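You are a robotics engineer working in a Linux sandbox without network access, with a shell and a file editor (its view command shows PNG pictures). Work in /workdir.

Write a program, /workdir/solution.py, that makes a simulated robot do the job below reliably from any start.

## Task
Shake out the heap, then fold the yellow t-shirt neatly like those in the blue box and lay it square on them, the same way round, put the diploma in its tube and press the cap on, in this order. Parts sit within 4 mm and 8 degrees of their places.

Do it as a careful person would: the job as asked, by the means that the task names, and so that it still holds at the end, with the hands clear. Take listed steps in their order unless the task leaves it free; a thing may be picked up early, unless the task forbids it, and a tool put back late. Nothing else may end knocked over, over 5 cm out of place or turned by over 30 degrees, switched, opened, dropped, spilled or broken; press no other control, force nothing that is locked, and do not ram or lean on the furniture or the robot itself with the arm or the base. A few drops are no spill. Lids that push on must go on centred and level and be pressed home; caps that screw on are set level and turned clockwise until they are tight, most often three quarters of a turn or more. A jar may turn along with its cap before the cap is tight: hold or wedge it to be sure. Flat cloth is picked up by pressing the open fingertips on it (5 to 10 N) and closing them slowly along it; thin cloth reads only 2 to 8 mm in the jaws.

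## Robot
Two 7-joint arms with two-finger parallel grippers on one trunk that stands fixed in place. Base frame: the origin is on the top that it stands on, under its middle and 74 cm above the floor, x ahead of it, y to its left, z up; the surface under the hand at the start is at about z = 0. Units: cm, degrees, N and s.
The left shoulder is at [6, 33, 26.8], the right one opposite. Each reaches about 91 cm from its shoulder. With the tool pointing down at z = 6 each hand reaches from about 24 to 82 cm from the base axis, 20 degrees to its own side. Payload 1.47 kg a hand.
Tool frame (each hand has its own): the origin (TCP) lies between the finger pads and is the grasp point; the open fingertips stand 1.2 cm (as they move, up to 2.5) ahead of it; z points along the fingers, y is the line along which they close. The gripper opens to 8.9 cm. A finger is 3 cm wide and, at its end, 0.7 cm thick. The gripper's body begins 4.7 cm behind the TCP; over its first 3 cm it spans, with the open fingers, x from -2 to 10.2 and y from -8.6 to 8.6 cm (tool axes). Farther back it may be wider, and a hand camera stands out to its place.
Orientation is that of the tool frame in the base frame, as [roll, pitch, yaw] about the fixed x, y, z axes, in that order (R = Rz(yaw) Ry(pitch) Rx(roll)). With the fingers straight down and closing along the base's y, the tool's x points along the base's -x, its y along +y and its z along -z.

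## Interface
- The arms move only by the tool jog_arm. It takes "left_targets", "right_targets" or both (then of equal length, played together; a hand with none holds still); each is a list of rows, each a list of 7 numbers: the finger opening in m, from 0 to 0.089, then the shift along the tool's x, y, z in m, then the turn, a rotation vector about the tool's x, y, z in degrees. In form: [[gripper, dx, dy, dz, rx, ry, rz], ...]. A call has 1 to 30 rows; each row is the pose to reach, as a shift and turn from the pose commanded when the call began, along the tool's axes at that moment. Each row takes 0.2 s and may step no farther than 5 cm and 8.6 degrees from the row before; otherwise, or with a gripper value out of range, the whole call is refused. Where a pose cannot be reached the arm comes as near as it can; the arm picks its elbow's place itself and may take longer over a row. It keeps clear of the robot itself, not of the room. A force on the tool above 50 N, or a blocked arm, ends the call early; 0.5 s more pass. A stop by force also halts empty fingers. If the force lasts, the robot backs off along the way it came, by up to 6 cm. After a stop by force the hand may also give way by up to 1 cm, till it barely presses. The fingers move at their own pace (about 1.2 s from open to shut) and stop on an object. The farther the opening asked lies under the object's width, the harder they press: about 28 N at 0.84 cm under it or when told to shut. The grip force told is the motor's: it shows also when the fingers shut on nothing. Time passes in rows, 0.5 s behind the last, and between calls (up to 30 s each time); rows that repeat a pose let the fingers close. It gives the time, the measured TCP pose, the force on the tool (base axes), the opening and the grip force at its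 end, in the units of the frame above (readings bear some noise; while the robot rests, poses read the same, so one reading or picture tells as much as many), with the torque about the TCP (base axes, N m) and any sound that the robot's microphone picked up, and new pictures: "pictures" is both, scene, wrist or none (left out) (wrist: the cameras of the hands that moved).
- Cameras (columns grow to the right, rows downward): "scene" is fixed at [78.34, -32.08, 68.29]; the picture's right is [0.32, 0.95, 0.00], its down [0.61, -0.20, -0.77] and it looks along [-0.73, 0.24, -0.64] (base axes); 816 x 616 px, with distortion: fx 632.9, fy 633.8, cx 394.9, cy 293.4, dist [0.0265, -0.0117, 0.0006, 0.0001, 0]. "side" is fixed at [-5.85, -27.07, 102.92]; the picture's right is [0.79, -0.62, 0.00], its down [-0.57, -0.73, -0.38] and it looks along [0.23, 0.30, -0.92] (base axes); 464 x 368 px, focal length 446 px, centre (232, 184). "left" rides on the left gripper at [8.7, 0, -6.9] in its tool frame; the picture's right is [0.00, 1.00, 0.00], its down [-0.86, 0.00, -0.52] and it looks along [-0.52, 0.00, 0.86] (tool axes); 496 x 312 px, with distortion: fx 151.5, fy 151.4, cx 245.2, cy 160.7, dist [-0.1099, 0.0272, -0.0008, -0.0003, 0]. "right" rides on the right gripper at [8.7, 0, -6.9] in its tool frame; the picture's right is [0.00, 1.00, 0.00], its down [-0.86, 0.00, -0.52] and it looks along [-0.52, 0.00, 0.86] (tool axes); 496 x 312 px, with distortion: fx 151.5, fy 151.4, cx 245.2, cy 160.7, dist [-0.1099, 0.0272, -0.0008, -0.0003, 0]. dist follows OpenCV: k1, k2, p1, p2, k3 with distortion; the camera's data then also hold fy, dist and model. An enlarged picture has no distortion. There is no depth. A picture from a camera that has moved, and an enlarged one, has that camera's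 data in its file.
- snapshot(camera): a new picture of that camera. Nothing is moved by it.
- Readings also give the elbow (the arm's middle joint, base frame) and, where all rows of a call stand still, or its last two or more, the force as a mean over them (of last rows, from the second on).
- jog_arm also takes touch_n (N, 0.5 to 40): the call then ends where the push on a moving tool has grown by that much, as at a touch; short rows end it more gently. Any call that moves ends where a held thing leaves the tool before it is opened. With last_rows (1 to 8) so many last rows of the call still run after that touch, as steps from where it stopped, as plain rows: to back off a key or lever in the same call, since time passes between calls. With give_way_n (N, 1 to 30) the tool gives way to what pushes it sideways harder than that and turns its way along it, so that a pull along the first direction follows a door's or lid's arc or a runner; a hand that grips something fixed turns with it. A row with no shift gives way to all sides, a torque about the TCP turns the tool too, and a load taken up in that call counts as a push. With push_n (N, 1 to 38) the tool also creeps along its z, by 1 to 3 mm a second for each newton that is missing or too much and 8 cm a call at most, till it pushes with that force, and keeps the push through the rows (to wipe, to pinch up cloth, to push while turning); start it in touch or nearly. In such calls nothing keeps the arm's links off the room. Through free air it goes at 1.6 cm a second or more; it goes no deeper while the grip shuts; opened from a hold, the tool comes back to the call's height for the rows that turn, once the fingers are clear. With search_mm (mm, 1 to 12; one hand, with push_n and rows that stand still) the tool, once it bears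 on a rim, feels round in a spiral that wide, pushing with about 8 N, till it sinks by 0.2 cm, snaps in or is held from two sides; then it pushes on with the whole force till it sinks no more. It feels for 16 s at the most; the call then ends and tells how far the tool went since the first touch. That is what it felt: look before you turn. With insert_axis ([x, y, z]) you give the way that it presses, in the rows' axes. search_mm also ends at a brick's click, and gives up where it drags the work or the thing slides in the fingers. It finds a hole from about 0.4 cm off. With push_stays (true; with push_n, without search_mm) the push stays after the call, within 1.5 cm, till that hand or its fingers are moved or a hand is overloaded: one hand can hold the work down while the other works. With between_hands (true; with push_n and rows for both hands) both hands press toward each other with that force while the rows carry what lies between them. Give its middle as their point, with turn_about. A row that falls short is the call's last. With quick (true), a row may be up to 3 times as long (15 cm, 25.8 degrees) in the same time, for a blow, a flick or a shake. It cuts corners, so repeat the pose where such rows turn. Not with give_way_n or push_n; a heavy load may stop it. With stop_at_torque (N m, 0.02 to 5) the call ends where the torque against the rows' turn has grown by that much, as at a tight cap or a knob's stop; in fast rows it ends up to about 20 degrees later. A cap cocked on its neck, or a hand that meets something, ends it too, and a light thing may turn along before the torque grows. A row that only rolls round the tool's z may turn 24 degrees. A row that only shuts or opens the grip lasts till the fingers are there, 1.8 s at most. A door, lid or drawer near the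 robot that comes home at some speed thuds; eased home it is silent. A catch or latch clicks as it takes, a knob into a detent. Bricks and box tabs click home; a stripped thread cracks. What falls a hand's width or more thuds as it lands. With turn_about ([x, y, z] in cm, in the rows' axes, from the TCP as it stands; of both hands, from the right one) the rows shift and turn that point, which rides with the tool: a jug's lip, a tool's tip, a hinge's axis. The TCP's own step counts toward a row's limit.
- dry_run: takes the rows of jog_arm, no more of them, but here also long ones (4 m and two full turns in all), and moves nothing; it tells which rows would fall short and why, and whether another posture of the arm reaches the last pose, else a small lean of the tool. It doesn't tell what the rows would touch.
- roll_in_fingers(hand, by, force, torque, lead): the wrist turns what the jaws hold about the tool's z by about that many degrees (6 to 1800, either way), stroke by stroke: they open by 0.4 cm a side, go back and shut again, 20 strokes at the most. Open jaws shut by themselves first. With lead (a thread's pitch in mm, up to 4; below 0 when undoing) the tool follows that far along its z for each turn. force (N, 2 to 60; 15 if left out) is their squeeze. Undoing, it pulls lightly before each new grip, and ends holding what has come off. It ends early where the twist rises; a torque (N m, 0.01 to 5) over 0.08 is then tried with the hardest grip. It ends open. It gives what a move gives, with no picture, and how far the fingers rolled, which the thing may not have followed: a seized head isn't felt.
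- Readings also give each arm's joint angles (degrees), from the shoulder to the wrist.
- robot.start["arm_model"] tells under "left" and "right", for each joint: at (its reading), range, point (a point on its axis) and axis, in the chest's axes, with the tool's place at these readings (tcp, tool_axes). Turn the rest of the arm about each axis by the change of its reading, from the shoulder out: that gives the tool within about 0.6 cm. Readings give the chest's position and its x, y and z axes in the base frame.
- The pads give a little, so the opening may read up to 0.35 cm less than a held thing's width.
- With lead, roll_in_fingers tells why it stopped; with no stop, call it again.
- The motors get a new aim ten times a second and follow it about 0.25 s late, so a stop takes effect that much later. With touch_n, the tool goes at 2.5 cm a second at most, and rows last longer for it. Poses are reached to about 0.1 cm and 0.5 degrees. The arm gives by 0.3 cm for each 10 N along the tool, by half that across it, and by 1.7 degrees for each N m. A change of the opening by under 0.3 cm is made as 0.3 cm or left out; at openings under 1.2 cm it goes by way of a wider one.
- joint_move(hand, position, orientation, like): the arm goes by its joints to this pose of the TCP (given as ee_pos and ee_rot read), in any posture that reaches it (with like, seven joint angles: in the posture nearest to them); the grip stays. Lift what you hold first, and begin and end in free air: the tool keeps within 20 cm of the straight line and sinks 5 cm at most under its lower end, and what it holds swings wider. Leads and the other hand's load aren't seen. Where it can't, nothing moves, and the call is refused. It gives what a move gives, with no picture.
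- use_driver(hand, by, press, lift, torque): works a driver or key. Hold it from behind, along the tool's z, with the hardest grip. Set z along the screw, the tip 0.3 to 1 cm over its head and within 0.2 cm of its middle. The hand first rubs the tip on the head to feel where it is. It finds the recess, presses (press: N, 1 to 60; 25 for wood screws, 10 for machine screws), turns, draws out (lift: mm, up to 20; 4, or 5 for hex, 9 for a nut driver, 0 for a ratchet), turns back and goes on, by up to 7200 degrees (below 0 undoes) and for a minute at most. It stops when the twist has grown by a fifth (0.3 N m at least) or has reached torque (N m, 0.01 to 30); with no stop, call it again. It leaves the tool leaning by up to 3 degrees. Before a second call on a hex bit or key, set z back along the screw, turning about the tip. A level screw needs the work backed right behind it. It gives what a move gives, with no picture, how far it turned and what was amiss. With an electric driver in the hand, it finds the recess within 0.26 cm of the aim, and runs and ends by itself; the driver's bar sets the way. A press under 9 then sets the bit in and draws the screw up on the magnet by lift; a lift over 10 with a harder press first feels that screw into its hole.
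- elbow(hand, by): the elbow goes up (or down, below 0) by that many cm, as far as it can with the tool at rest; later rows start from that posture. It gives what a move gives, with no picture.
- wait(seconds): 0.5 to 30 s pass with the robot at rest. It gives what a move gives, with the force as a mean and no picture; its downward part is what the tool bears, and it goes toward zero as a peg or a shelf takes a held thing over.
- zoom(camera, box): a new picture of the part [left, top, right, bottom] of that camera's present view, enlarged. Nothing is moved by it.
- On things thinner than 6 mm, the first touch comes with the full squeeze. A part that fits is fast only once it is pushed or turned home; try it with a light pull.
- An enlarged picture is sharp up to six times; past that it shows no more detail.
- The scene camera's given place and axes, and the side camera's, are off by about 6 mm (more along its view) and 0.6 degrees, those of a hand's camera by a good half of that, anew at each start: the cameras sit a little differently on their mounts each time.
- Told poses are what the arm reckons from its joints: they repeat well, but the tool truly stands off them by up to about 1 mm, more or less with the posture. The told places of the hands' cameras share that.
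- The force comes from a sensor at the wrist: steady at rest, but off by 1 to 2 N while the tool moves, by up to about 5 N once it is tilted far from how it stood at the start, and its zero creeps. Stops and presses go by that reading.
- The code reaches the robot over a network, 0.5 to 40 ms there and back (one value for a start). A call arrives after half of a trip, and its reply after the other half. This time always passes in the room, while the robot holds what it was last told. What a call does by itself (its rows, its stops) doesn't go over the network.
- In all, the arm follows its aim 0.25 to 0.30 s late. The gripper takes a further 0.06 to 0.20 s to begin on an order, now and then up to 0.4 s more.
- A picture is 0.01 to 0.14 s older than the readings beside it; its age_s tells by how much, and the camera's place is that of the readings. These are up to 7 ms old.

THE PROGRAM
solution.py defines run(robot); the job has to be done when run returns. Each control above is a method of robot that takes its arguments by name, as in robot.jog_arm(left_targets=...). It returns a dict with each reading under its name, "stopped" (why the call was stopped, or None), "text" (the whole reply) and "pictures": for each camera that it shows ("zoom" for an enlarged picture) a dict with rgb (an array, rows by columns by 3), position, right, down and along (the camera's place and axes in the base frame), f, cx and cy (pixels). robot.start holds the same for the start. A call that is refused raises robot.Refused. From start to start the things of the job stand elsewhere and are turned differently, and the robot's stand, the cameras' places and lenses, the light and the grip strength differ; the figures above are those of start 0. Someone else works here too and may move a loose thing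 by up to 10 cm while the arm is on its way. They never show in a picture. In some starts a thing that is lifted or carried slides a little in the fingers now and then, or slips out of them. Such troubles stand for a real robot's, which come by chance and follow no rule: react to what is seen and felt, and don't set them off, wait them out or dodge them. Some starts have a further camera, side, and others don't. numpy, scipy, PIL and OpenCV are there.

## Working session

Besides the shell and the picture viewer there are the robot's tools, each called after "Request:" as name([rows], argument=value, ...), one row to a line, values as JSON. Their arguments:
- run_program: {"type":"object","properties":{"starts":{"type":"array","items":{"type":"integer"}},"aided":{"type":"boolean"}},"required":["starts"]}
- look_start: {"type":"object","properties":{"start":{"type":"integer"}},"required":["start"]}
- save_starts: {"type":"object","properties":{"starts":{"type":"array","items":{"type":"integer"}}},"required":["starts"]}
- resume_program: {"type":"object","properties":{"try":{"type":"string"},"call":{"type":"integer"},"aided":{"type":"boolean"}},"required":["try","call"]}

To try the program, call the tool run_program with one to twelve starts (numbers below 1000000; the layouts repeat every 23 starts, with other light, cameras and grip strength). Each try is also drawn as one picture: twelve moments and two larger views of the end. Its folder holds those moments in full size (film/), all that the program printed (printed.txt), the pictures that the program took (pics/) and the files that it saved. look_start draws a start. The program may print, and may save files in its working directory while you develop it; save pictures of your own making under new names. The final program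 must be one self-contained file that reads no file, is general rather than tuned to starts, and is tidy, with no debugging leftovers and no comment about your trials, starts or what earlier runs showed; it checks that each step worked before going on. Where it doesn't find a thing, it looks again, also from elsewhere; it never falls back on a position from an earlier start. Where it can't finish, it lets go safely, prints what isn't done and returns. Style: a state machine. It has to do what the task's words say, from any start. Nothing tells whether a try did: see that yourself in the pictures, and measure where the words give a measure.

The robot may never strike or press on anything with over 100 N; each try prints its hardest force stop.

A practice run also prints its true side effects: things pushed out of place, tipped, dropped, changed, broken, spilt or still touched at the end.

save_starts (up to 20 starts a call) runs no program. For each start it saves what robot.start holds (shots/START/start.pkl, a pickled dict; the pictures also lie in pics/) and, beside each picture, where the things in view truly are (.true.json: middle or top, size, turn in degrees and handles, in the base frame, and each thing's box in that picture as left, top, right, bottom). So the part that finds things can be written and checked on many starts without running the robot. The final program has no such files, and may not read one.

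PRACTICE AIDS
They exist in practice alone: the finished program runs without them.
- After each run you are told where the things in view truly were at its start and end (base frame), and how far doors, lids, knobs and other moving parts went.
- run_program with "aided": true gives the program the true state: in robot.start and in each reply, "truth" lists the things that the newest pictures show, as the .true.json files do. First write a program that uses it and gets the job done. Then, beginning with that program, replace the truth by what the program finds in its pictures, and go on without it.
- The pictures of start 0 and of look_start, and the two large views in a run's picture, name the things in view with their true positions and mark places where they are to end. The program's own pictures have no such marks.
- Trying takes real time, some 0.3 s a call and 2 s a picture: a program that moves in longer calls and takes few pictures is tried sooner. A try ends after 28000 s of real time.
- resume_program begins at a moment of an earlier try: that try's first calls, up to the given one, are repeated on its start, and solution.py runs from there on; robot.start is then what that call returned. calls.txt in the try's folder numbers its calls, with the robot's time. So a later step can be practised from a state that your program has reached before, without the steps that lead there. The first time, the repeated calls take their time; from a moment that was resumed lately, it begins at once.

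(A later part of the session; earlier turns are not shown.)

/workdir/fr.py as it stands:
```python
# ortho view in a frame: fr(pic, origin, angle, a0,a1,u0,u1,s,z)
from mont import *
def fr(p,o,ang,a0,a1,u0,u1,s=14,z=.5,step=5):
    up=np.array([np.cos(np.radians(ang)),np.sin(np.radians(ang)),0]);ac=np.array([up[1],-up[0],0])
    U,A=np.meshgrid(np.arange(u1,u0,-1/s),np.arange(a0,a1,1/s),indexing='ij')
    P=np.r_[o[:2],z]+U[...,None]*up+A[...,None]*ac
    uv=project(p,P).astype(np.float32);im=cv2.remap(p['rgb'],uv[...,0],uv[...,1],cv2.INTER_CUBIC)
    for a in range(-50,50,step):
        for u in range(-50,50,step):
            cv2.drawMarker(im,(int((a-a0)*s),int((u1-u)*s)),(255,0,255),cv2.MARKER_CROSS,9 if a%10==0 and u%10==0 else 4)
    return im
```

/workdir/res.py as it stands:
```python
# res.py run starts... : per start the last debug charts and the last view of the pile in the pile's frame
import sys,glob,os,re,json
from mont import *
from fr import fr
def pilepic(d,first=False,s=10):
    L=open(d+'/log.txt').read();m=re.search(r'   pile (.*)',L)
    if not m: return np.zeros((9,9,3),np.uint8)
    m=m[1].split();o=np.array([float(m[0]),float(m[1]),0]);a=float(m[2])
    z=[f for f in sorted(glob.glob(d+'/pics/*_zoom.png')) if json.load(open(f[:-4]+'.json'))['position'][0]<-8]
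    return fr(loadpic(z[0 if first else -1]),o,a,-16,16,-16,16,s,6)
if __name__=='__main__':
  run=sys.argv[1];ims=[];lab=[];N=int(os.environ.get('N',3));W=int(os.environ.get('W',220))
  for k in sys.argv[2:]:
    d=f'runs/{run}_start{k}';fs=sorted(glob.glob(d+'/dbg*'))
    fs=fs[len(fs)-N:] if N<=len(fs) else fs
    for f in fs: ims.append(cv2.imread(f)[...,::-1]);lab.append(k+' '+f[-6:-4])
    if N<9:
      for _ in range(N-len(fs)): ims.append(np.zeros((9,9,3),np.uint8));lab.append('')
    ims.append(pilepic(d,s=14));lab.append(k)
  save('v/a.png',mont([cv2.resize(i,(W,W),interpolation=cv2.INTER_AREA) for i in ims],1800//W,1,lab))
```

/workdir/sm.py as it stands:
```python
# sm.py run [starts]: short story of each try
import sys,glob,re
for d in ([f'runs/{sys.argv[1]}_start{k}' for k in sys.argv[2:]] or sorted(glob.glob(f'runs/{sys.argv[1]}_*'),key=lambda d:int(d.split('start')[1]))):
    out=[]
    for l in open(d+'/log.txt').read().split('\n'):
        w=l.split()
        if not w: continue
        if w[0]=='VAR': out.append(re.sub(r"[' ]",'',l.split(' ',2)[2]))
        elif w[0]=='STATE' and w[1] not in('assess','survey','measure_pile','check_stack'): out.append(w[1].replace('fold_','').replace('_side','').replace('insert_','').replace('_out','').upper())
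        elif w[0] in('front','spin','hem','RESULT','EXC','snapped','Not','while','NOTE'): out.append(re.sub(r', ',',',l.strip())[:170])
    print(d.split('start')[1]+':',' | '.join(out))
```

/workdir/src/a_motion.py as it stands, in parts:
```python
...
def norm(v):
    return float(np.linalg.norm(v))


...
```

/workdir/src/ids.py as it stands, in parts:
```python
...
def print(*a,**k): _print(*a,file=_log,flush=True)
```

```bash
cd /workdir && python sm.py 019 2>&1 | sed 's/{bite:7,drag:1.5,lean:20,//; s/less:8,off:140,//; s/; the commanded pose is now the measured one//g' | cut -c1-1100
```

```text
22: roll:20,open:4,push:7,wrong:-1} | hem 29 2.4 298 | SHAKE | front -1.0 | hem -172 0.6 657 | SPREAD | hem -86 0.53 1372 | SHAKE | front 1.0 | hem 0 1.5 629 | SHAKE | front -1.0 | hem -189 3.3 551 | SHAKE | front -1.0 | hem -171 0.62 702 | SPREAD | hem -83 0.37 1313 | SHAKE | EXC shake_out: a hand fell short of its goal | hem -85 0.17 1203 | SHAKE | EXC shake_out: a hand fell short of its goal | hem -85 0.19 1216 | SHAKE | EXC shake_out: a hand fell short of its goal | while letting go: stopped in row 4 (left hand): the arm was blocked (arm near the other arm) | hem -88 0.22 1109 | DIPLOMA | PUT_CAP_ON | snapped False True | PRESS_CAP | CHECK_CAP | Not done: the t-shirt is not folded neatly on the pile
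23: roll:40,open:5,push:7,wrong:-1} | hem -127 2.53 286 | SHAKE | front 1.0 | hem 7 0.69 646 | SPREAD | hem -87 0.76 1352 | SHAKE | front 1.0 | hem -1 1.47 535 | SPREAD | FAR | NEAR | hem -75 3.37 747 | SHAKE | front -1.0 | hem -169 4.0 616 | SHAKE | front -1.0 | hem -177 1.97 764 | SHAKE | front -1.0 | hem -170 3.81 519 | SHAKE | front -1.0 | hem -198 2.21 654 | SHAKE | EXC shake_out: the cloth is not in the fingers | hem -203 3.2 348 | DIPLOMA | PUT_CAP_ON | snapped True False | CHECK_CAP | Not done: the t-shirt is not folded neatly on the pile
24: roll:40,open:4,push:9,wrong:-1} | hem 28 2.49 292 | SHAKE | front -1.0 | hem -177 1.15 587 | SPREAD | hem -90 0.6 1332 | SHAKE | front 1.0 | hem -3 1.29 603 | SPREAD | hem -92 0.46 1226 | SPREAD | hem -88 1.44 1159 | SPREAD | FAR | NEAR | hem -82 3.3 683 | SHAKE | front -1.0 | hem -178 1.66 692 | SHAKE | front -1.0 | hem -187 2.15 453 | SHAKE | front -1.0 | hem -180 2.66 318 | SHAKE | front -1.0 | hem -187 2.63 594 | SHAKE | front -1.0 | hem -169 2.32 501 | DIPLOMA | PUT_CAP_ON | snapped True False | CHECK_CAP | Not done: the t-shirt is not folded neatly on the pile
25: roll:20,open:5,push:9,wrong:1} | hem 29 2.38 312 | SHAKE | front 1.0 | hem 4 0.69 736 | SPREAD | FAR | NEAR | STACK | RESULT [0.7,-0.6,-1.0,19.2,22.0,2.5,0.8,-0.6,0.1,-4.1] | DIPLOMA | PUT_CAP_ON | snapped True False | CHECK_CAP
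26: roll:40,open:4,push:7,wrong:1} | hem 54 2.52 286 | SHAKE | front 1.0 | hem 4 0.44 718 | SPREAD | FAR | NEAR | STACK | RESULT [0.1,0.7,-4.2,19.9,22.1,2.8,2.2,2.1,1.3,-2.3] | DIPLOMA | PUT_CAP_ON | snapped True False | CHECK_CAP
27: roll:40,open:5,push:7,wrong:1} | hem -125 2.53 276 | SHAKE | front -1.0 | hem -179 0.31 683 | SPREAD | FAR | NEAR | EXC fold_near_side: stopped in row 9 (left hand): the arm was blocked | NEAR | STACK | RESULT [-0.2,0.8,-0.9,17.0,22.8,1.2,2.4,-0.6,-0.9,-2.9] | DIPLOMA | PUT_CAP_ON | snapped True False | CHECK_CAP
28: roll:20,open:4,push:9,wrong:1} | hem -125 2.52 282 | SHAKE | front -1.0 | hem -177 0.39 752 | SPREAD | hem -88 0.63 1314 | SPREAD | hem -90 0.18 1260 | SPREAD | FAR | NEAR | STACK | RESULT [0.4,0.0,-2.0,17.8,22.5,2.3,1.1,-1.1,-0.6,-2.6] | DIPLOMA | PUT_CAP_ON | snapped True False | CHECK_CAP
29: roll:40,open:5,push:9,wrong:1} | hem 30 2.43 297 | SHAKE | front 1.0 | hem 2 0.54 765 | SPREAD | FAR | NEAR | STACK | RESULT [0.5,-0.3,-0.2,17.5,21.6,1.3,0.7,0.8,0.6,-3.4] | DIPLOMA | PUT_CAP_ON | EXC put_cap_on: the cap is not in the fingers | PUT_CAP_ON | snapped True False | CHECK_CAP
30: roll:40,open:4,push:7,wrong:1} | hem -126 2.53 275 | SHAKE | front -1.0 | EXC shake_out: stopped in row 5 (left hand): the held thing left the tool | hem -138 3.2 238 | SHAKE | front 1.0 | hem -13 1.8 354 | SHAKE | front 1.0 | hem 8 2.85 592 | SHAKE | front 1.0 | hem -8 2.19 483 | SHAKE | front 1.0 | hem 15 3.43 496 | SHAKE | front 1.0 | hem -5 0.78 353 | SPREAD | hem -90 3.08 403 | SHAKE | front 1.0 | hem -1 2.21 405 | DIPLOMA | PUT_CAP_ON | snapped True False | CHECK_CAP | Not done: the t-shirt is not folded neatly on the pile
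31: roll:20,open:5,push:7,wrong:1} | hem 28 2.47 289 | SHAKE | front 1.0 | hem 3 0.47 721 | SPREAD | hem -86 0.49 1314 | SPREAD | EXC spread: the cloth is not in the fingers | FAR | NEAR | STACK | EXC check_stack: no clear way for the arms | RESULT [0.4,0.5,-0.9,16.9,22.1,0.6,1.5,-0.7,-0.7,-3.4] | DIPLOMA | PUT_CAP_ON | snapped True False | CHECK_CAP
32: roll:40,open:4,push:9,wrong:1} | hem 28 2.52 284 | SHAKE | front 1.0 | hem 2 0.44 727 | SPREAD | FAR | NEAR | STACK | RESULT [0.4,-0.5,-5.4,17.1,21.3,2.0,0.7,-0.8,-1.3,-3.1] | DIPLOMA | EXC insert_diploma: stopped in row 5 (right hand): the held thing left the tool | DIPLOMA | EXC insert_diploma: no clear way for the arms | DIPLOMA | EXC insert_diploma: no clear way for the arms | DIPLOMA | EXC insert_diploma: no clear way for the arms | DIPLOMA | EXC insert_diploma: no clear way for the arms | Not done: the diploma is not in its tube | Not done: the cap is not pressed on
33: roll:40,open:5,push:9,wrong:1} | hem -124 2.53 276 | SHAKE | front -1.0 | hem -178 0.45 708 | SPREAD | hem -88 0.62 1264 | SPREAD | hem -86 0.26 1255 | SPREAD | EXC spread: stopped in row 11 (left hand): the arm was blocked (upper arm on something outside) | hem -86 0.92 559 | SHAKE | front 1.0 | hem 6 4.0 537 | SHAKE | front 1.0 | hem 8 3.14 407 | SHAKE | front 1.0 | hem 14 2.29 684 | SHAKE | front 1.0 | hem 0 0.56 684 | SPREAD | hem -85 0.74 1239 | SHAKE | front -1.0 | hem -182 0.64 630 | SPREAD | FAR | NEAR | STACK | EXC check_stack: no clear way for the arms | while letting go: no clear way for the arms | RESULT [0.3,-0.4,1.3,17.8,21.7,1.6,0.9,-0.3,-0.3,-2.7] | DIPLOMA | PUT_CAP_ON | snapped True False | CHECK_CAP
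```

```bash
cd /workdir && N=0 W=440 python res.py 019 25 26 27 28 29 31 32 33 && cp v/a.png v/b.png && N=12 W=225 python res.py 019 22 23 24 30 33 28 31
```

```text
(no output)
```

View /workdir/v/b.png

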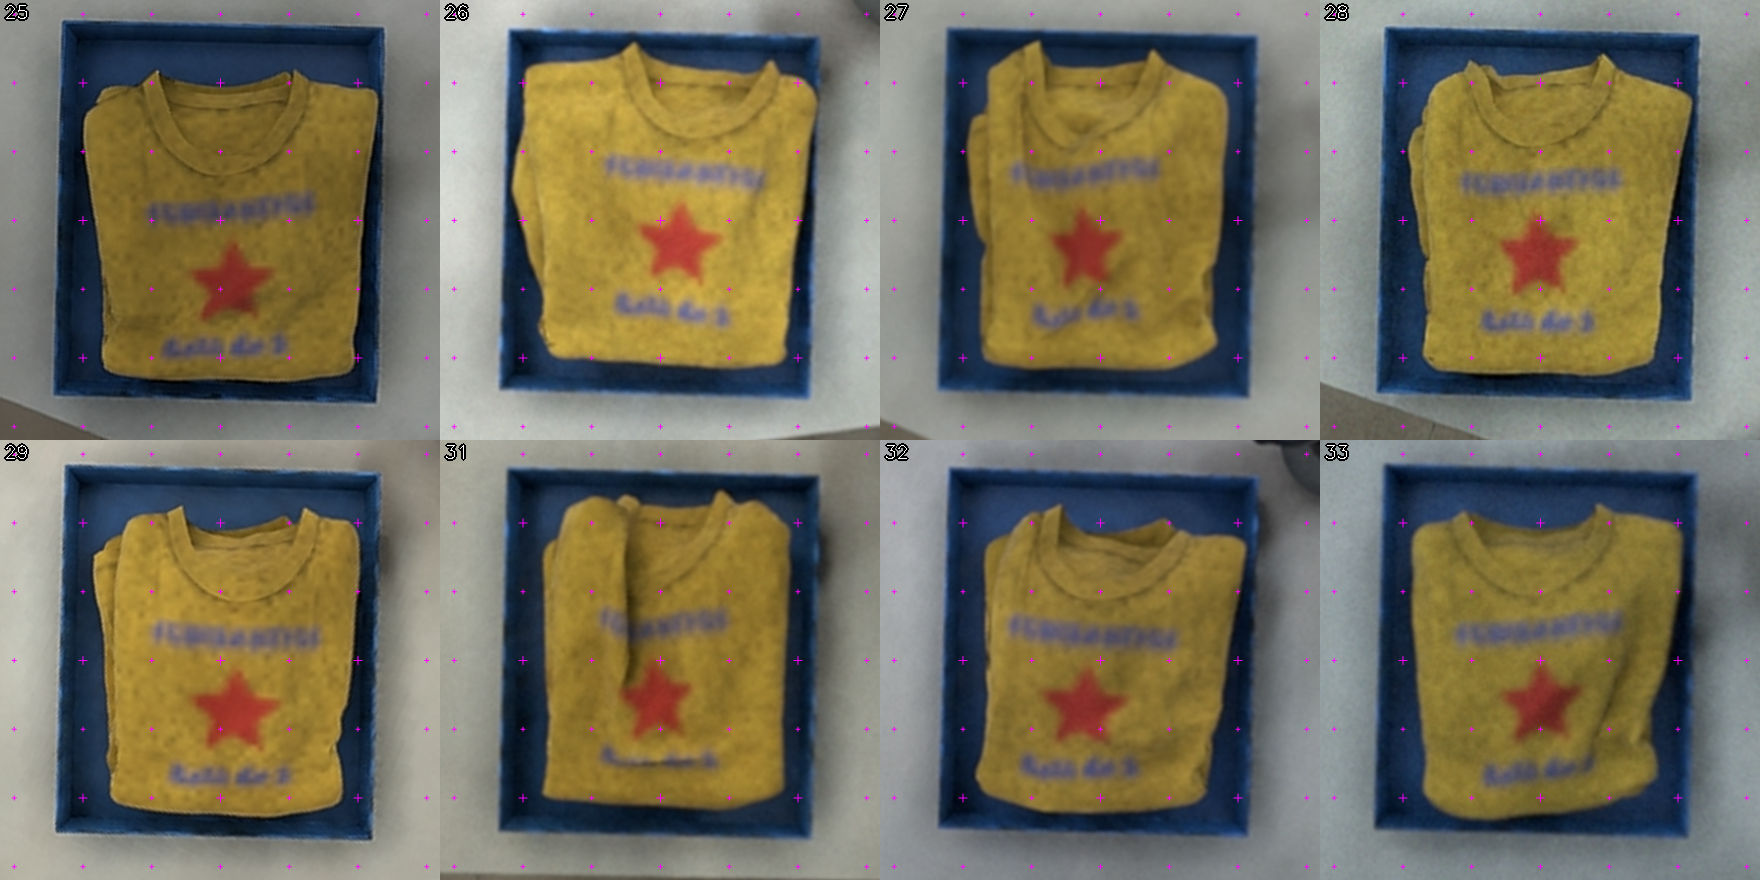

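View /workdir/v/a.png

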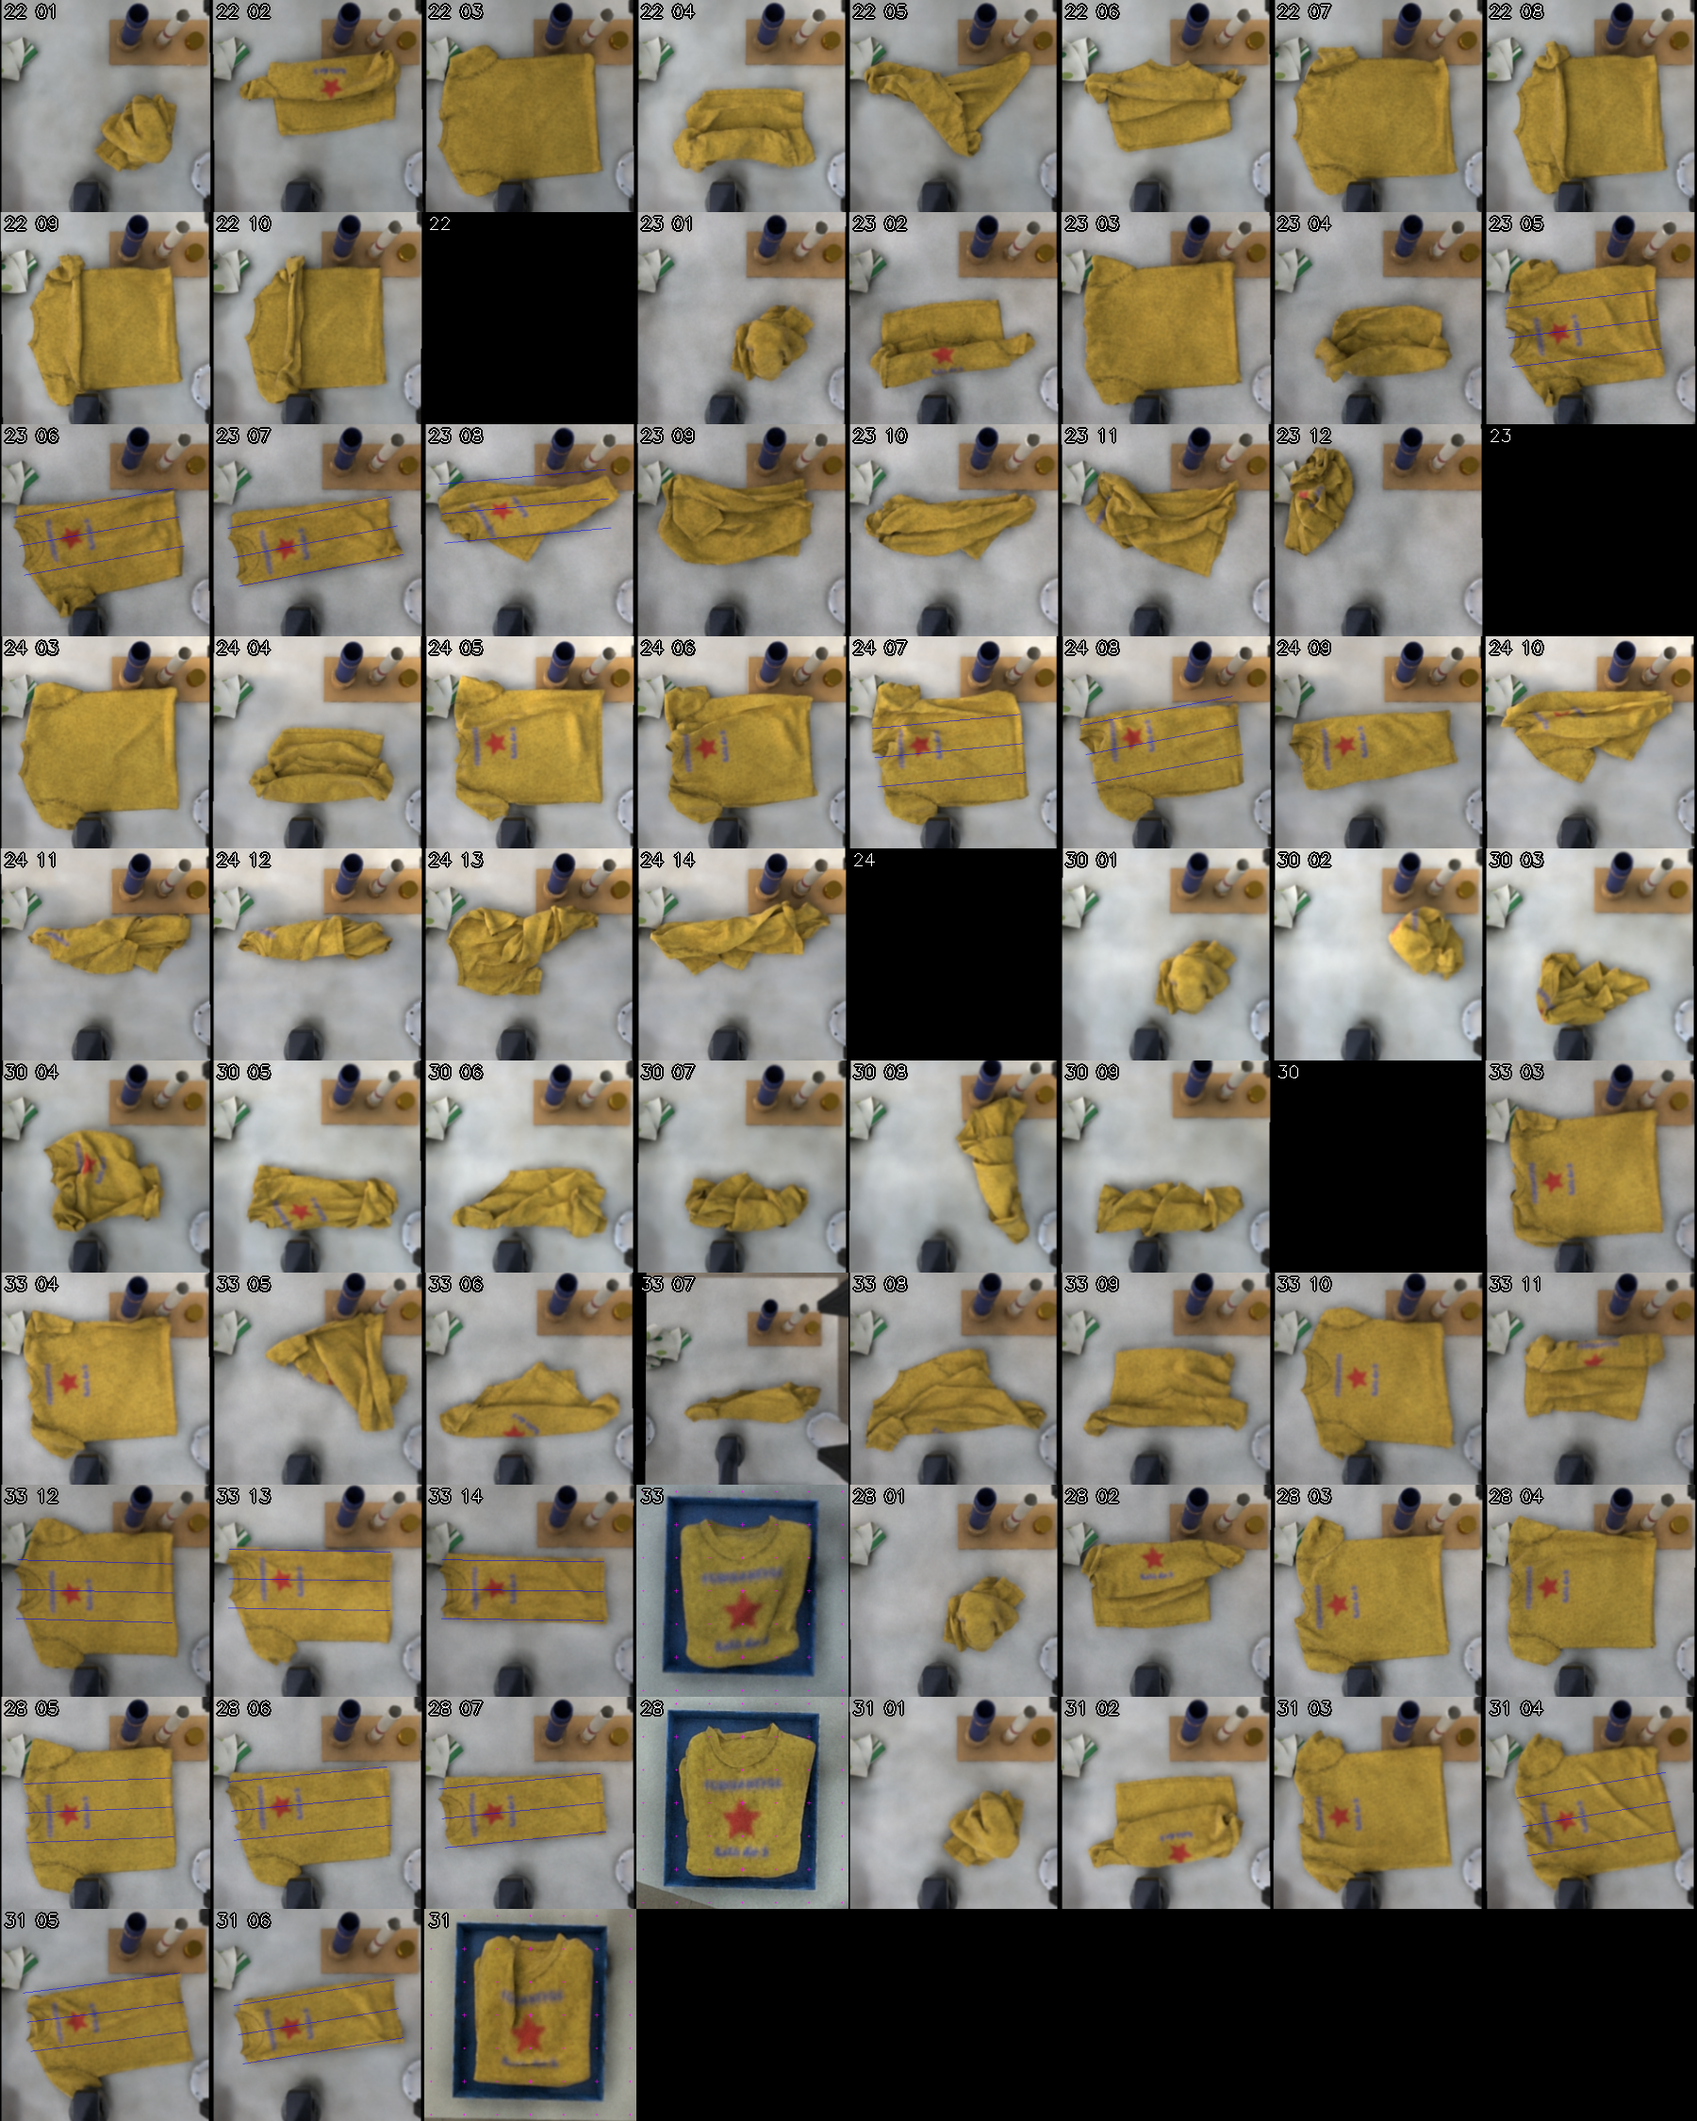

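```bash
cd /workdir && for k in 25 26 27 28 29 31 32 33 23 24; do echo "== $k"; grep -E "SHOW|site" runs/019_start$k/log.txt | cut -c1-150; done; echo; grep -n -B8 -A6 "EXC" runs/019_start30/log.txt | cut -c1-230 | head -40
```

```text
== 25
   site 21.6 -2.0 93.0
   SHOW [0.5, 21.1, 91.8, 41.9, -1.0, -13.2] 19.6/19.2 19.2/18.0 15.9/16.9 16.2/16.7 16.7/16.7
   SHOW [3.8, 22.3, 90.4, 44.4, -0.6, -14.6] 8.1/19.1 8.1/21.5 8.0/16.4 8.0/16.2 8.1/15.9
   SHOW [0.7, 22.3, 90.7, 44.0, -0.2, -14.6] 9.6/8.6 9.5/8.3 9.2/8.6 9.3/8.7 8.8/8.8
== 26
   site 21.6 -2.0 93.0
   SHOW [-0.5, 19.4, 94.7, 39.4, -0.3, -11.8] 20.6/18.9 19.3/17.4 15.6/15.7 16.0/16.0 15.9/16.0
   SHOW [2.6, 21.1, 93.5, 41.8, 0.1, -13.2] 8.3/19.6 8.0/20.4 8.0/15.6 7.8/15.7 7.6/16.0
   SHOW [1.6, 21.7, 92.5, 42.7, -0.1, -13.7] 8.2/9.0 8.4/8.4 8.3/8.5 8.4/8.3 8.3/8.3
== 27
   site 21.6 -2.0 93.0
   SHOW [1.4, 19.2, 92.2, 38.9, -1.3, -11.9] 22.3/19.7 18.9/18.6 15.2/16.3 15.6/16.1 15.9/15.9
   SHOW [2.9, 21.1, 95.4, 41.3, -0.8, -13.8] 9.2/19.2 9.1/21.0 8.7/16.0 8.5/15.9 7.6/16.0
   SHOW [3.2, 21.1, 94.9, 41.3, -1.0, -13.8] 9.0/19.1 8.9/21.1 8.5/16.0 8.6/16.0 7.5/15.9
   SHOW [1.1, 21.0, 94.1, 42.5, -1.0, -13.7] 9.2/7.6 9.0/7.5 9.0/7.6 8.6/7.6 7.7/7.8
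== 28
   site 21.6 -2.0 93.0
   SHOW [0.6, 19.4, 92.4, 39.0, -0.9, -11.6] 18.7/20.5 15.6/18.2 15.5/16.6 16.0/16.4 16.2/16.1
   SHOW [1.3, 21.0, 95.4, 42.1, -0.1, -13.2] 9.3/19.8 8.7/19.7 8.4/16.0 8.0/15.8 7.8/15.9
   SHOW [-0.6, 21.4, 95.7, 42.9, -0.1, -13.6] 10.2/7.9 9.4/7.8 8.9/7.9 8.5/8.0 8.2/8.1
== 29
   site 21.6 -2.0 93.0
   SHOW [-0.1, 20.8, 93.8, 41.2, -0.7, -13.0] 20.3/17.9 18.1/17.0 15.7/16.2 16.0/16.1 16.4/16.3
   SHOW [3.2, 22.3, 93.5, 43.5, -0.4, -14.3] 7.7/17.9 7.8/21.2 7.9/16.2 8.1/15.9 8.3/15.9
   SHOW [0.4, 22.1, 93.9, 43.2, -0.2, -14.0] 7.6/8.1 7.7/8.1 7.8/8.2 7.9/8.3 8.6/8.6
== 31
   site 21.6 -2.0 93.0
   SHOW [-3.1, 16.4, 99.7, 39.8, -0.4, -11.6] 22.9/16.6 18.1/16.6 16.1/15.4 16.5/15.4 15.7/15.6
   SHOW [1.4, 18.9, 97.5, 41.8, -1.5, -13.2] 6.4/19.3 6.8/19.1 7.3/16.2 7.8/15.8 7.5/15.8
   SHOW [-1.8, 19.3, 99.2, 43.0, -0.5, -13.9] 8.7/7.7 8.7/7.7 8.8/8.0 8.9/8.1 8.3/8.4
== 32
   site 21.6 -2.0 93.0
   SHOW [0.6, 20.7, 91.8, 39.5, -1.2, -12.7] 19.8/19.0 17.2/18.0 15.1/16.2 15.6/15.9 15.8/15.7
   SHOW [2.9, 22.2, 92.4, 42.4, -1.1, -14.2] 8.2/19.5 8.1/20.9 8.2/16.1 8.1/15.9 8.1/15.9
   SHOW [0.7, 22.3, 93.6, 43.0, -0.9, -14.0] 8.6/7.7 8.6/7.7 8.4/7.9 8.6/8.1 8.5/8.6
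== 33
   site 21.6 -2.0 93.0
   SHOW [3.9, 21.5, 88.6, 41.3, -0.9, -14.5] 18.8/19.2 17.0/20.4 15.2/16.5 15.7/16.3 16.3/16.3
   SHOW [6.7, 21.3, 89.2, 42.7, -0.3, -14.1] 8.1/19.1 7.6/21.8 7.5/15.9 7.6/16.0 7.3/15.9
   SHOW [3.9, 21.3, 89.3, 42.9, 0.4, -14.0] 9.3/8.1 8.8/7.8 8.5/8.1 8.6/8.2 8.3/8.3
== 23
   site 21.6 -2.0 93.0
   SHOW [-1.8, 19.9, 96.9, 39.9, -0.4, -13.4] 19.3/17.4 18.5/17.3 15.0/15.1 15.6/15.2 15.1/15.0
   SHOW [-0.7, 21.1, 100.4, 43.1, -0.3, -14.1] 9.6/18.8 8.9/19.4 8.2/16.2 7.8/16.0 6.9/15.5
   SHOW [-3.8, 20.7, 100.9, 44.3, -0.2, -14.2] 11.3/7.8 10.4/7.8 9.7/7.7 9.3/7.8 8.1/8.2
   SHOW [7.9, 21.1, 95.1, 44.3, -0.6, -15.8] 7.5/7.9 6.8/10.1 5.6/14.2 4.7/7.2 4.9/3.9
== 24
   site 21.6 -2.0 93.0
   SHOW [-0.6, 19.2, 95.4, 39.4, 2.0, -12.3] 18.9/17.7 14.0/17.6 13.5/14.8 13.9/15.0 14.7/14.6
   SHOW [0.2, 19.4, 101.0, 41.0, 2.0, -13.0] 9.3/18.9 9.2/17.7 8.2/15.4 7.1/16.0 6.1/15.7

10-   hem -126 2.53 275
11-STATE shake_out
12-[22.0|70] pinch l:[12.3,-3.2,1.1] [30,14,8] F[-0.4,-0.3,0.6] w3.96 r:[22.5,-20.1,1.0] [-7,16,-2] F[-0.2,-0.5,0.1] w3.96 <0 2.4>  
13-[30.1|329] pinch l:[12.4,-3.4,0.9] [30,14,8] F[0.4,-1.3,6.7] w0.52 r:[22.5,-19.9,0.6] [-7,16,-2] F[-0.1,0.8,7.8] w0.41   
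14-[32.7|417] hold_up l:[27.2,5.5,37.6] [2,0,0] F[-0.1,-0.1,-0.5] w0.41 r:[28.2,-14.6,37.7] [-34,0,1] F[0.1,-0.3,-0.4] w0.41   
15-[37.7|554] hold_up l:[26.7,15.3,38.1] [2,7,-6] F[0.2,-1.8,-0.5] w0.41 r:[28.8,-24.5,37.9] [-34,0,0] F[-0.1,1.5,-0.4] w0.41 <0 2.0> stopped in row 12 (right hand): touch 
16-   front -1.0
17-[39.9|628] shake_out l:[15.7,15.3,39.0] [2,26,-25] F[-0.3,-0.3,0.2] w0.00 r:[17.7,-23.8,38.0] [-35,0,0] F[0.2,-0.5,-0.6] w0.41 <0 2.6> stopped in row 5 (left hand): the held thing left the tool 
18:EXC shake_out: stopped in row 5 (left hand): the held thing left the tool; the commanded pose is now the measured one
19-[46.2|734] put_back l:[12.9,-2.9,4.7] [30,10,6] F[-0.1,-0.4,-0.1] w0.00 r:[23.2,-19.4,4.5] [-6,12,-2] F[0.2,-0.3,0.7] w0.41   
20-[48.6|784] open_up l:[12.9,-2.8,4.7] [30,10,6] F[-0.1,-0.2,0.1] w2.48 r:[23.2,-19.4,4.5] [-6,12,-2] F[0.0,-0.8,0.5] w2.88   
21-[49.8|802] open_up l:[13.0,-2.9,9.7] [30,10,6] F[0.1,0.0,-0.1] w2.48 r:[23.2,-19.5,9.4] [-7,12,-2] F[-0.1,-0.3,-0.4] w2.88   
22-[54.8|827] look l:[44.1,22.0,28.1] [30,0,0] F[0.4,-0.1,0.5] w2.48 r:[24.2,-10.0,40.2] [90,0,-15] F[0.0,-0.4,-0.2] w8.88 <0 3.1>  
23-[57.7|835] limber_up l:[44.0,22.0,28.0] [-30,0,0] F[0.0,-0.1,0.1] w2.48   
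24-[59.3|838] limber_up r:[30.0,-20.0,32.0] [30,0,0] F[0.2,-0.2,0.2] w8.88   
```

```bash
cd /workdir && sed -n '/STATE insert_diploma/,$p' runs/019_start32/log.txt | cut -c1-200 | head -48; echo ======; sed -n '/STATE put_cap_on/,$p' runs/019_start29/log.txt | cut -c1-200 | head -36
```

```text
STATE insert_diploma
[195.0|2465] locate r:[41.2,-10.2,21.3] [165,0,1] F[0.3,-0.1,-0.2] w8.87 <0 3.0>  
[197.2|2473] locate r:[41.2,-10.1,21.3] [165,0,0] F[0.4,-0.2,-0.5] w8.87   
[201.8|2483] locate r:[41.2,-10.0,21.3] [1,0,0] F[0.7,0.5,-0.3] w8.87   
[202.8|2487] locate r:[41.3,-10.0,21.3] [-15,0,0] F[0.4,0.0,0.3] w8.87   
   located tube [40.62, -9.69, 16.3] [41.29, -10.07, 16.3]
[203.9|2494] locate r:[41.1,-18.3,20.4] [-15,0,0] F[0.5,-0.5,0.0] w8.87 <0 3.3>  
[208.6|2503] locate r:[41.1,-18.2,20.4] [149,0,0] F[0.2,-0.1,-0.3] w8.87   
[209.5|2504] locate r:[41.0,-18.3,20.5] [165,0,0] F[0.4,0.2,0.0] w8.87   
   located diploma [41.37, -18.49, 15.4] [40.54, -18.07, 15.4]
[211.4|2510] take r:[41.0,-18.2,17.0] [120,0,0] F[0.8,-0.1,-0.2] w4.50 <0 3.3>  
[213.6|2514] take r:[40.9,-18.3,13.0] [120,0,0] F[0.3,-0.2,-0.1] w4.50   
[215.9|2522] take r:[40.9,-18.3,13.0] [120,0,0] F[0.4,-0.1,-0.1] w2.60   
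[219.0|2530] take r:[41.0,-9.8,31.2] [120,0,0] F[0.3,-0.1,-0.6] w2.60   
[219.8|2532] insert_diploma r:[40.9,-9.9,30.3] [120,0,0] F[0.4,-0.4,-0.4] w2.60   
[222.0|2538] insert_diploma r:[40.9,-9.9,26.2] [120,0,0] F[0.3,0.2,-0.4] w2.60   
[224.0|2543] insert_diploma r:[41.0,-9.9,22.2] [120,0,0] F[0.6,0.2,-0.2] w1.89  stopped in row 5 (right hand): the held thing left the tool 
EXC insert_diploma: stopped in row 5 (right hand): the held thing left the tool; the commanded pose is now the measured one
[227.5|2550] open_up l:[44.1,21.8,28.3] [30,0,0] F[0.5,0.1,-0.2] w5.52 r:[41.0,-9.9,22.2] [120,0,0] F[0.7,0.2,0.1] w4.37   
[230.3|2554] look r:[24.0,-10.0,40.2] [90,0,-15] F[0.3,-0.2,-0.2] w8.87 <0 3.3>  
[233.3|2562] limber_up l:[44.0,22.0,28.0] [-30,0,0] F[0.7,0.1,-0.2] w5.52   
[234.8|2564] limber_up r:[30.0,-20.0,32.0] [30,0,0] F[0.7,0.1,-0.1] w8.87   
STATE insert_diploma
[237.0|2569] locate r:[40.8,-9.8,21.3] [-14,0,0] F[-0.1,-0.8,-1.1] w8.87 <2 3.3>  
[241.7|2579] locate r:[41.0,-9.9,21.3] [149,0,0] F[0.5,0.0,-0.1] w8.87   
[242.7|2581] locate r:[41.0,-9.9,21.3] [165,0,0] F[0.8,0.1,0.1] w8.87   
   located tube [41.25, -10.05, 16.3] [40.62, -9.67, 16.3]
[243.8|2585] locate r:[40.9,-18.3,20.4] [165,0,0] F[0.1,0.1,-0.4] w8.87 <0 3.3>  
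[248.4|2594] locate r:[41.0,-18.3,20.4] [1,0,0] F[0.5,0.1,-0.2] w8.87   
[249.4|2596] locate r:[41.0,-18.3,20.4] [-15,0,0] F[0.5,-0.2,-0.2] w8.87   
   located diploma None None
[251.5|2601] look r:[29.6,-19.9,32.7] [21,-21,-8] F[-0.1,-0.2,-0.1] w8.87 <0 3.3>  
[252.8|2607] look r:[27.7,-10.8,32.7] [20,-21,-7] F[0.1,-0.3,0.3] w8.87 <0 3.3>  
[255.3|2614] locate r:[41.4,-9.9,20.4] [-15,0,0] F[0.3,0.2,-0.5] w8.87 <2 3.3>  
[260.0|2624] locate r:[41.4,-9.9,20.3] [149,0,0] F[0.3,0.3,0.1] w8.87   
[260.9|2626] locate r:[41.5,-9.9,20.4] [165,0,0] F[0.6,-0.1,0.0] w8.87   
   located diploma [41.08, -10.03, 15.4] [40.91, -9.74, 15.4]
   refused [{'r': [42.0, -26.0, 21.0]}, {'r': [41.0, -10.0, 17.0]}, {'r': [41.0, -10.0, 13.0]}, {'r': [41.0, -10.0, 31.0]}]
EXC insert_diploma: no clear way for the arms
[264.9|2635] open_up l:[44.0,22.0,28.0] [-30,0,0] F[0.6,-0.1,-0.4] w8.00 r:[41.5,-9.9,20.4] [165,0,0] F[0.6,-0.1,0.0] w8.87 <3 0.4>  
[268.8|2644] look r:[24.0,-9.9,40.2] [90,0,-15] F[0.8,-0.1,0.2] w8.87 <0 3.3>  
[270.6|2650] limber_up l:[44.0,22.0,28.0] [-30,0,0] F[0.6,0.0,-0.3] w8.00   
[272.6|2654] limber_up r:[30.0,-19.9,32.0] [30,0,0] F[0.3,-0.1,-0.1] w8.87   
STATE insert_diploma
[274.8|2657] locate r:[40.9,-9.9,21.4] [-15,0,0] F[0.9,-0.1,-0.2] w8.87 <2 3.3>  
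[279.5|2665] locate r:[40.9,-9.9,21.3] [149,0,0] F[0.5,0.1,0.1] w8.87   
[280.5|2668] locate r:[40.9,-9.9,21.3] [165,0,0] F[0.4,0.0,-0.1] w8.87   
   located tube [41.27, -10.07, 16.3] [40.6, -9.65, 16.3]
======
STATE put_cap_on
[239.4|2446] locate r:[40.8,-10.0,21.3] [120,0,0] F[0.2,0.6,0.1] w8.90 <0 3.3>  
[244.2|2456] locate r:[40.8,-10.0,21.3] [-44,0,0] F[-0.3,0.6,-0.2] w8.90   
[245.2|2458] locate r:[40.9,-10.0,21.4] [-60,0,0] F[0.0,0.2,0.3] w8.90   
   located tube [41.06, -9.91, 16.3] [40.68, -10.08, 16.3]
[247.3|2464] locate r:[40.8,-26.8,9.9] [-60,0,0] F[0.3,0.7,-0.1] w8.90 <0 3.3>  
[252.0|2474] locate r:[40.9,-26.8,10.1] [104,0,0] F[0.2,0.2,0.0] w8.90   
[253.0|2478] locate r:[40.9,-26.8,10.0] [120,0,0] F[0.0,0.2,0.0] w8.90   
   located cap [40.72, -27.1, 2.5] [40.97, -26.85, 2.5]
[255.0|2484] take r:[40.9,-27.0,5.0] [75,0,0] F[0.3,0.6,-0.3] w6.21 <0 3.1>  
[257.2|2488] take r:[40.8,-27.0,1.0] [75,0,0] F[0.1,0.1,0.1] w6.21   
[259.0|2490] take r:[40.8,-26.9,1.0] [75,0,0] F[-0.2,0.7,-0.1] w3.39   
EXC put_cap_on: the cap is not in the fingers
[263.3|2496] open_up l:[44.1,22.0,28.2] [30,0,0] F[-0.5,0.5,0.2] w5.47 r:[40.8,-26.9,1.0] [75,0,0] F[-0.1,0.8,-0.3] w5.89   
[265.4|2499] open_up r:[40.8,-27.0,6.0] [75,0,0] F[0.3,0.6,-0.4] w5.89   
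[269.2|2506] look r:[24.1,-9.9,40.2] [90,0,-15] F[0.0,0.0,-0.4] w8.90 <0 2.3>  
[272.4|2514] limber_up l:[44.0,22.0,28.0] [-30,0,0] F[-0.6,0.4,-0.4] w5.47   
[273.9|2517] limber_up r:[30.0,-20.0,32.0] [30,0,0] F[0.5,0.1,-0.1] w8.90   
STATE put_cap_on
[276.2|2520] locate r:[40.8,-10.0,21.2] [-15,0,0] F[-0.1,0.0,-0.4] w8.90 <2 3.3>  
[281.0|2530] locate r:[40.8,-10.0,21.3] [149,0,0] F[-0.1,0.7,-0.5] w8.90   
[282.0|2534] locate r:[40.9,-10.0,21.4] [165,0,0] F[-0.1,0.3,-0.1] w8.90   
   located tube [40.79, -10.12, 16.3] [40.91, -9.79, 16.3]
[283.9|2540] locate r:[40.7,-27.0,9.9] [165,0,0] F[0.3,0.7,0.1] w8.90 <0 1.8>  
[288.6|2551] locate r:[40.9,-26.9,9.9] [1,0,0] F[0.0,0.5,0.1] w8.90   
[289.7|2552] locate r:[40.9,-26.9,10.1] [-15,0,0] F[0.3,0.3,0.1] w8.90   
   located cap [43.27, -22.77, 2.5] [43.27, -23.02, 2.5]
[291.6|2558] take r:[43.3,-22.9,5.0] [-60,0,0] F[-0.1,0.1,-0.1] w6.21 <0 2.5>  
[293.8|2560] take r:[43.2,-22.9,0.9] [-60,0,0] F[0.2,0.1,-0.1] w6.21   
[295.6|2564] take r:[43.2,-22.9,0.9] [-60,0,0] F[-0.1,0.1,0.1] w4.42   
[299.3|2572] take r:[40.8,-10.0,19.4] [-60,0,0] F[-0.3,0.1,0.1] w4.42   
[300.1|2575] put_cap_on r:[40.9,-10.0,17.8] [-60,0,0] F[0.1,0.4,-0.1] w4.42   
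[302.7|2582] put_cap_on r:[40.9,-9.9,15.6] [-60,0,0] F[0.0,0.0,0.6] w4.42  stopped in row 10 (right hand): touch 
[305.3|2589] press r:[41.3,-9.8,14.6] [-60,-1,-1] F[-2.5,-1.3,20.9] w4.42 MISS1.0   
   snapped True False
[307.5|2593] put_cap_on r:[41.2,-9.8,14.7] [-60,0,0] F[0.0,0.4,0.0] w6.46   
```

```bash
cd /workdir; for k in 27 33 22 31; do echo "== $k"; grep -B4 "^EXC" runs/019_start$k/log.txt | sed 's/; the commanded.*//; s/ F\[[^]]*\]//g' | cut -c1-200 | head -19; done; echo; for k in 33 30 22 23 24; do echo "== $k spans"; python - <<EOF
import re,numpy as np
o=[]
for l in open('runs/019_start$k/log.txt'):
    if l.startswith('STATE s') and 'survey' not in l: o.append(l.split()[1][:2])
    if ' hold_up ' in l and '<' in l:
        p=[np.array(eval(x)) for x in re.findall(r'[lr]:(\[[^]]*\])',l)];w=re.findall(r' w(\S+)',l)
        o.append('%.0f(%s)'%(np.linalg.norm(p[0]-p[1]),'/'.join(w)))
print(*o)
EOF
done
```

```text
== 27
   SHOW [2.9, 21.1, 95.4, 41.3, -0.8, -13.8] 9.2/19.2 9.1/21.0 8.7/16.0 8.5/15.9 7.6/16.0
STATE fold_near_side
[136.1|1565] pinch l:[43.9,22.0,28.5] [30,11,-3] w2.48 <0 2.2>  
[139.1|1570] pinch l:[32.9,17.7,22.2] [-16,18,-11] w4.96 r:[22.3,-14.1,28.5] [92,7,-8] w4.96  stopped in row 9 (left hand): the arm was blocked 
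EXC fold_near_side: stopped in row 9 (left hand): the arm was blocked
== 33
[194.4|2310] shake l:[27.2,8.5,42.7] [-87,1,0] w0.38 r:[28.4,-17.8,43.2] [93,-10,-10] w0.21   
[199.3|2390] lay l:[32.8,13.5,43.4] [-147,15,-4] w0.38 r:[9.6,-1.6,43.1] [34,0,0] w0.21 <0 2.2>  
[201.1|2415] lay r:[9.6,-1.6,43.0] [34,0,0] w0.21   
[203.8|2469] lay l:[34.4,17.9,37.2] [-176,4,-14] w0.38 r:[6.8,16.4,37.1] [3,1,-13] w0.21  stopped in row 11 (left hand): the arm was blocked (upper arm on something outside) 
EXC spread: stopped in row 11 (left hand): the arm was blocked (upper arm on something outside)
--
[579.7|5881] lay l:[-22.9,-21.5,7.1] [40,49,1] w2.97 r:[-33.3,-21.4,6.7] [180,-16,-40] w3.04   
[581.4|5893] lay l:[-20.6,-24.3,11.5] [39,44,7] w2.97 r:[-33.4,-25.0,11.7] [179,-15,-40] w3.04   
STATE check_stack
   refused [{'l': [-21.0, -18.0, 19.0], 'r': [-36.0, -22.0, 24.0]}, {'l': [10.0, -14.0, 26.0]}, {'r': [-37.0, -16.0, 28.0], 'l': [27.0, -13.0, 26.0]}, {'r': [-26.0, -17.0, 30.0], 'l': [44.0, 22.0, 28.
EXC check_stack: no clear way for the arms
== 22
[259.4|3325] pinch l:[5.8,2.7,1.9] [20,38,20] w4.00 r:[33.6,5.9,0.6] [7,1,0] w4.00   
[267.7|3466] pinch l:[5.2,2.3,1.3] [20,38,20] w0.53 MISS0.9 r:[33.7,6.1,0.5] [7,1,0] w0.48   
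[268.6|3484] hold_up l:[5.2,2.3,1.3] [20,38,20] w0.53 MISS43.1 r:[34.0,5.3,4.0] [7,1,0] w0.48 MISS41.4   
[269.9|3502] hold_up l:[5.3,2.3,1.4] [20,38,20] w0.33 MISS43.0 r:[33.7,4.2,5.7] [2,1,0] w0.48 MISS39.4   
EXC shake_out: a hand fell short of its goal
--
   hem -85 0.17 1203
STATE shake_out
[301.8|3791] pinch l:[6.3,0.6,4.3] [-1,42,-6] w4.05 MISS2.6 r:[34.4,3.0,1.0] [5,13,1] w4.00 <2 1.4>  
[302.5|3795] pinch l:[6.3,0.6,4.1] [-1,41,-6] w4.05 MISS2.4 r:[34.4,2.9,1.0] [5,13,1] w4.00   
EXC shake_out: a hand fell short of its goal
--
[336.2|4077] pinch l:[6.6,0.5,1.5] [-3,41,-3] w4.05 r:[34.5,3.3,0.9] [5,12,1] w3.96 <2 1.4>  
[344.8|4178] pinch l:[6.2,0.4,1.2] [-3,41,-3] w0.40 r:[34.4,3.4,0.8] [5,11,1] w0.68   
[345.6|4193] hold_up l:[6.2,0.5,1.3] [-3,41,-3] w0.35 MISS43.0 r:[34.7,2.8,4.2] [5,12,1] w0.68 MISS40.0   
[346.5|4203] hold_up l:[6.2,0.5,1.3] [-3,41,-3] w0.35 MISS42.9 r:[34.3,1.4,6.5] [-1,11,1] w0.68 MISS37.3   
EXC shake_out: a hand fell short of its goal
== 31
[109.3|1429] pinch r:[9.5,-22.3,2.5] [-5,-31,23] w3.40   
[112.7|1477] pinch r:[10.0,-22.3,1.1] [-5,-31,22] w0.00 MISS1.3   
[114.8|1505] pinch r:[9.4,-22.1,2.6] [-5,-31,22] w3.40   
[123.0|1618] pinch r:[10.1,-22.3,1.1] [-5,-31,22] w0.08 MISS1.3   
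EXC spread: the cloth is not in the fingers
--
[225.9|2730] lay l:[-21.0,-26.1,7.9] [18,43,7] w2.96 r:[-31.6,-27.0,7.1] [181,-14,-39] w2.96   
[227.6|2749] lay l:[-18.8,-29.9,11.3] [21,45,22] w2.96 r:[-31.4,-31.1,11.7] [181,-14,-40] w2.96   
STATE check_stack
   refused [{'l': [-19.0, -18.0, 19.0], 'r': [-34.0, -28.0, 24.0]}, {'l': [10.0, -14.0, 26.0]}, {'r': [-35.0, -23.0, 28.0], 'l': [27.0, -11.0, 26.0]}, {'r': [-24.0, -23.0, 30.0], 'l': [44.0, 22.0, 28.
EXC check_stack: no clear way for the arms

== 33 spans
== 30 spans
sh 40(0.41/0.41) sh 21(0.36/0.32) sh 29(0.24/0.48) sh 35(0.32/0.71) sh 41(0.36/0.36) sh 30(0.32/0.36) sp 36(0.41/0.43) sh 36(0.28/0.41)
== 22 spans
sh 41(0.33/0.40) sp 27(0.35/0.33) sh 30(0.40/0.40) sh 42(0.44/0.35) sh 37(0.53/0.48) sp 27(0.29/0.40) sh sh sh
== 23 spans
sh 40(0.44/0.32) sp 29(0.36/0.40) sh 30(0.32/0.40) sp 26(0.24/0.48) sh 45(0.40/0.32) sh 32(0.20/0.36) sh 48(0.36/0.24) sh 36(0.48/0.36) sh 42(0.32/0.00)
== 24 spans
sh 39(0.41/0.43) sp 29(0.35/0.41) sh 31(0.35/0.52) sp 25(0.23/0.35) sp 25(0.20/0.32) sp 23(0.23/0.20) sh 42(0.43/0.41) sh 45(0.17/0.43) sh 36(0.23/0.35) sh 31(0.41/0.32) sh 44(0.52/0.43)Traceback (most recent call last):
  File "<stdin>", line 7, in <module>
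IndexError: list index out of range
```

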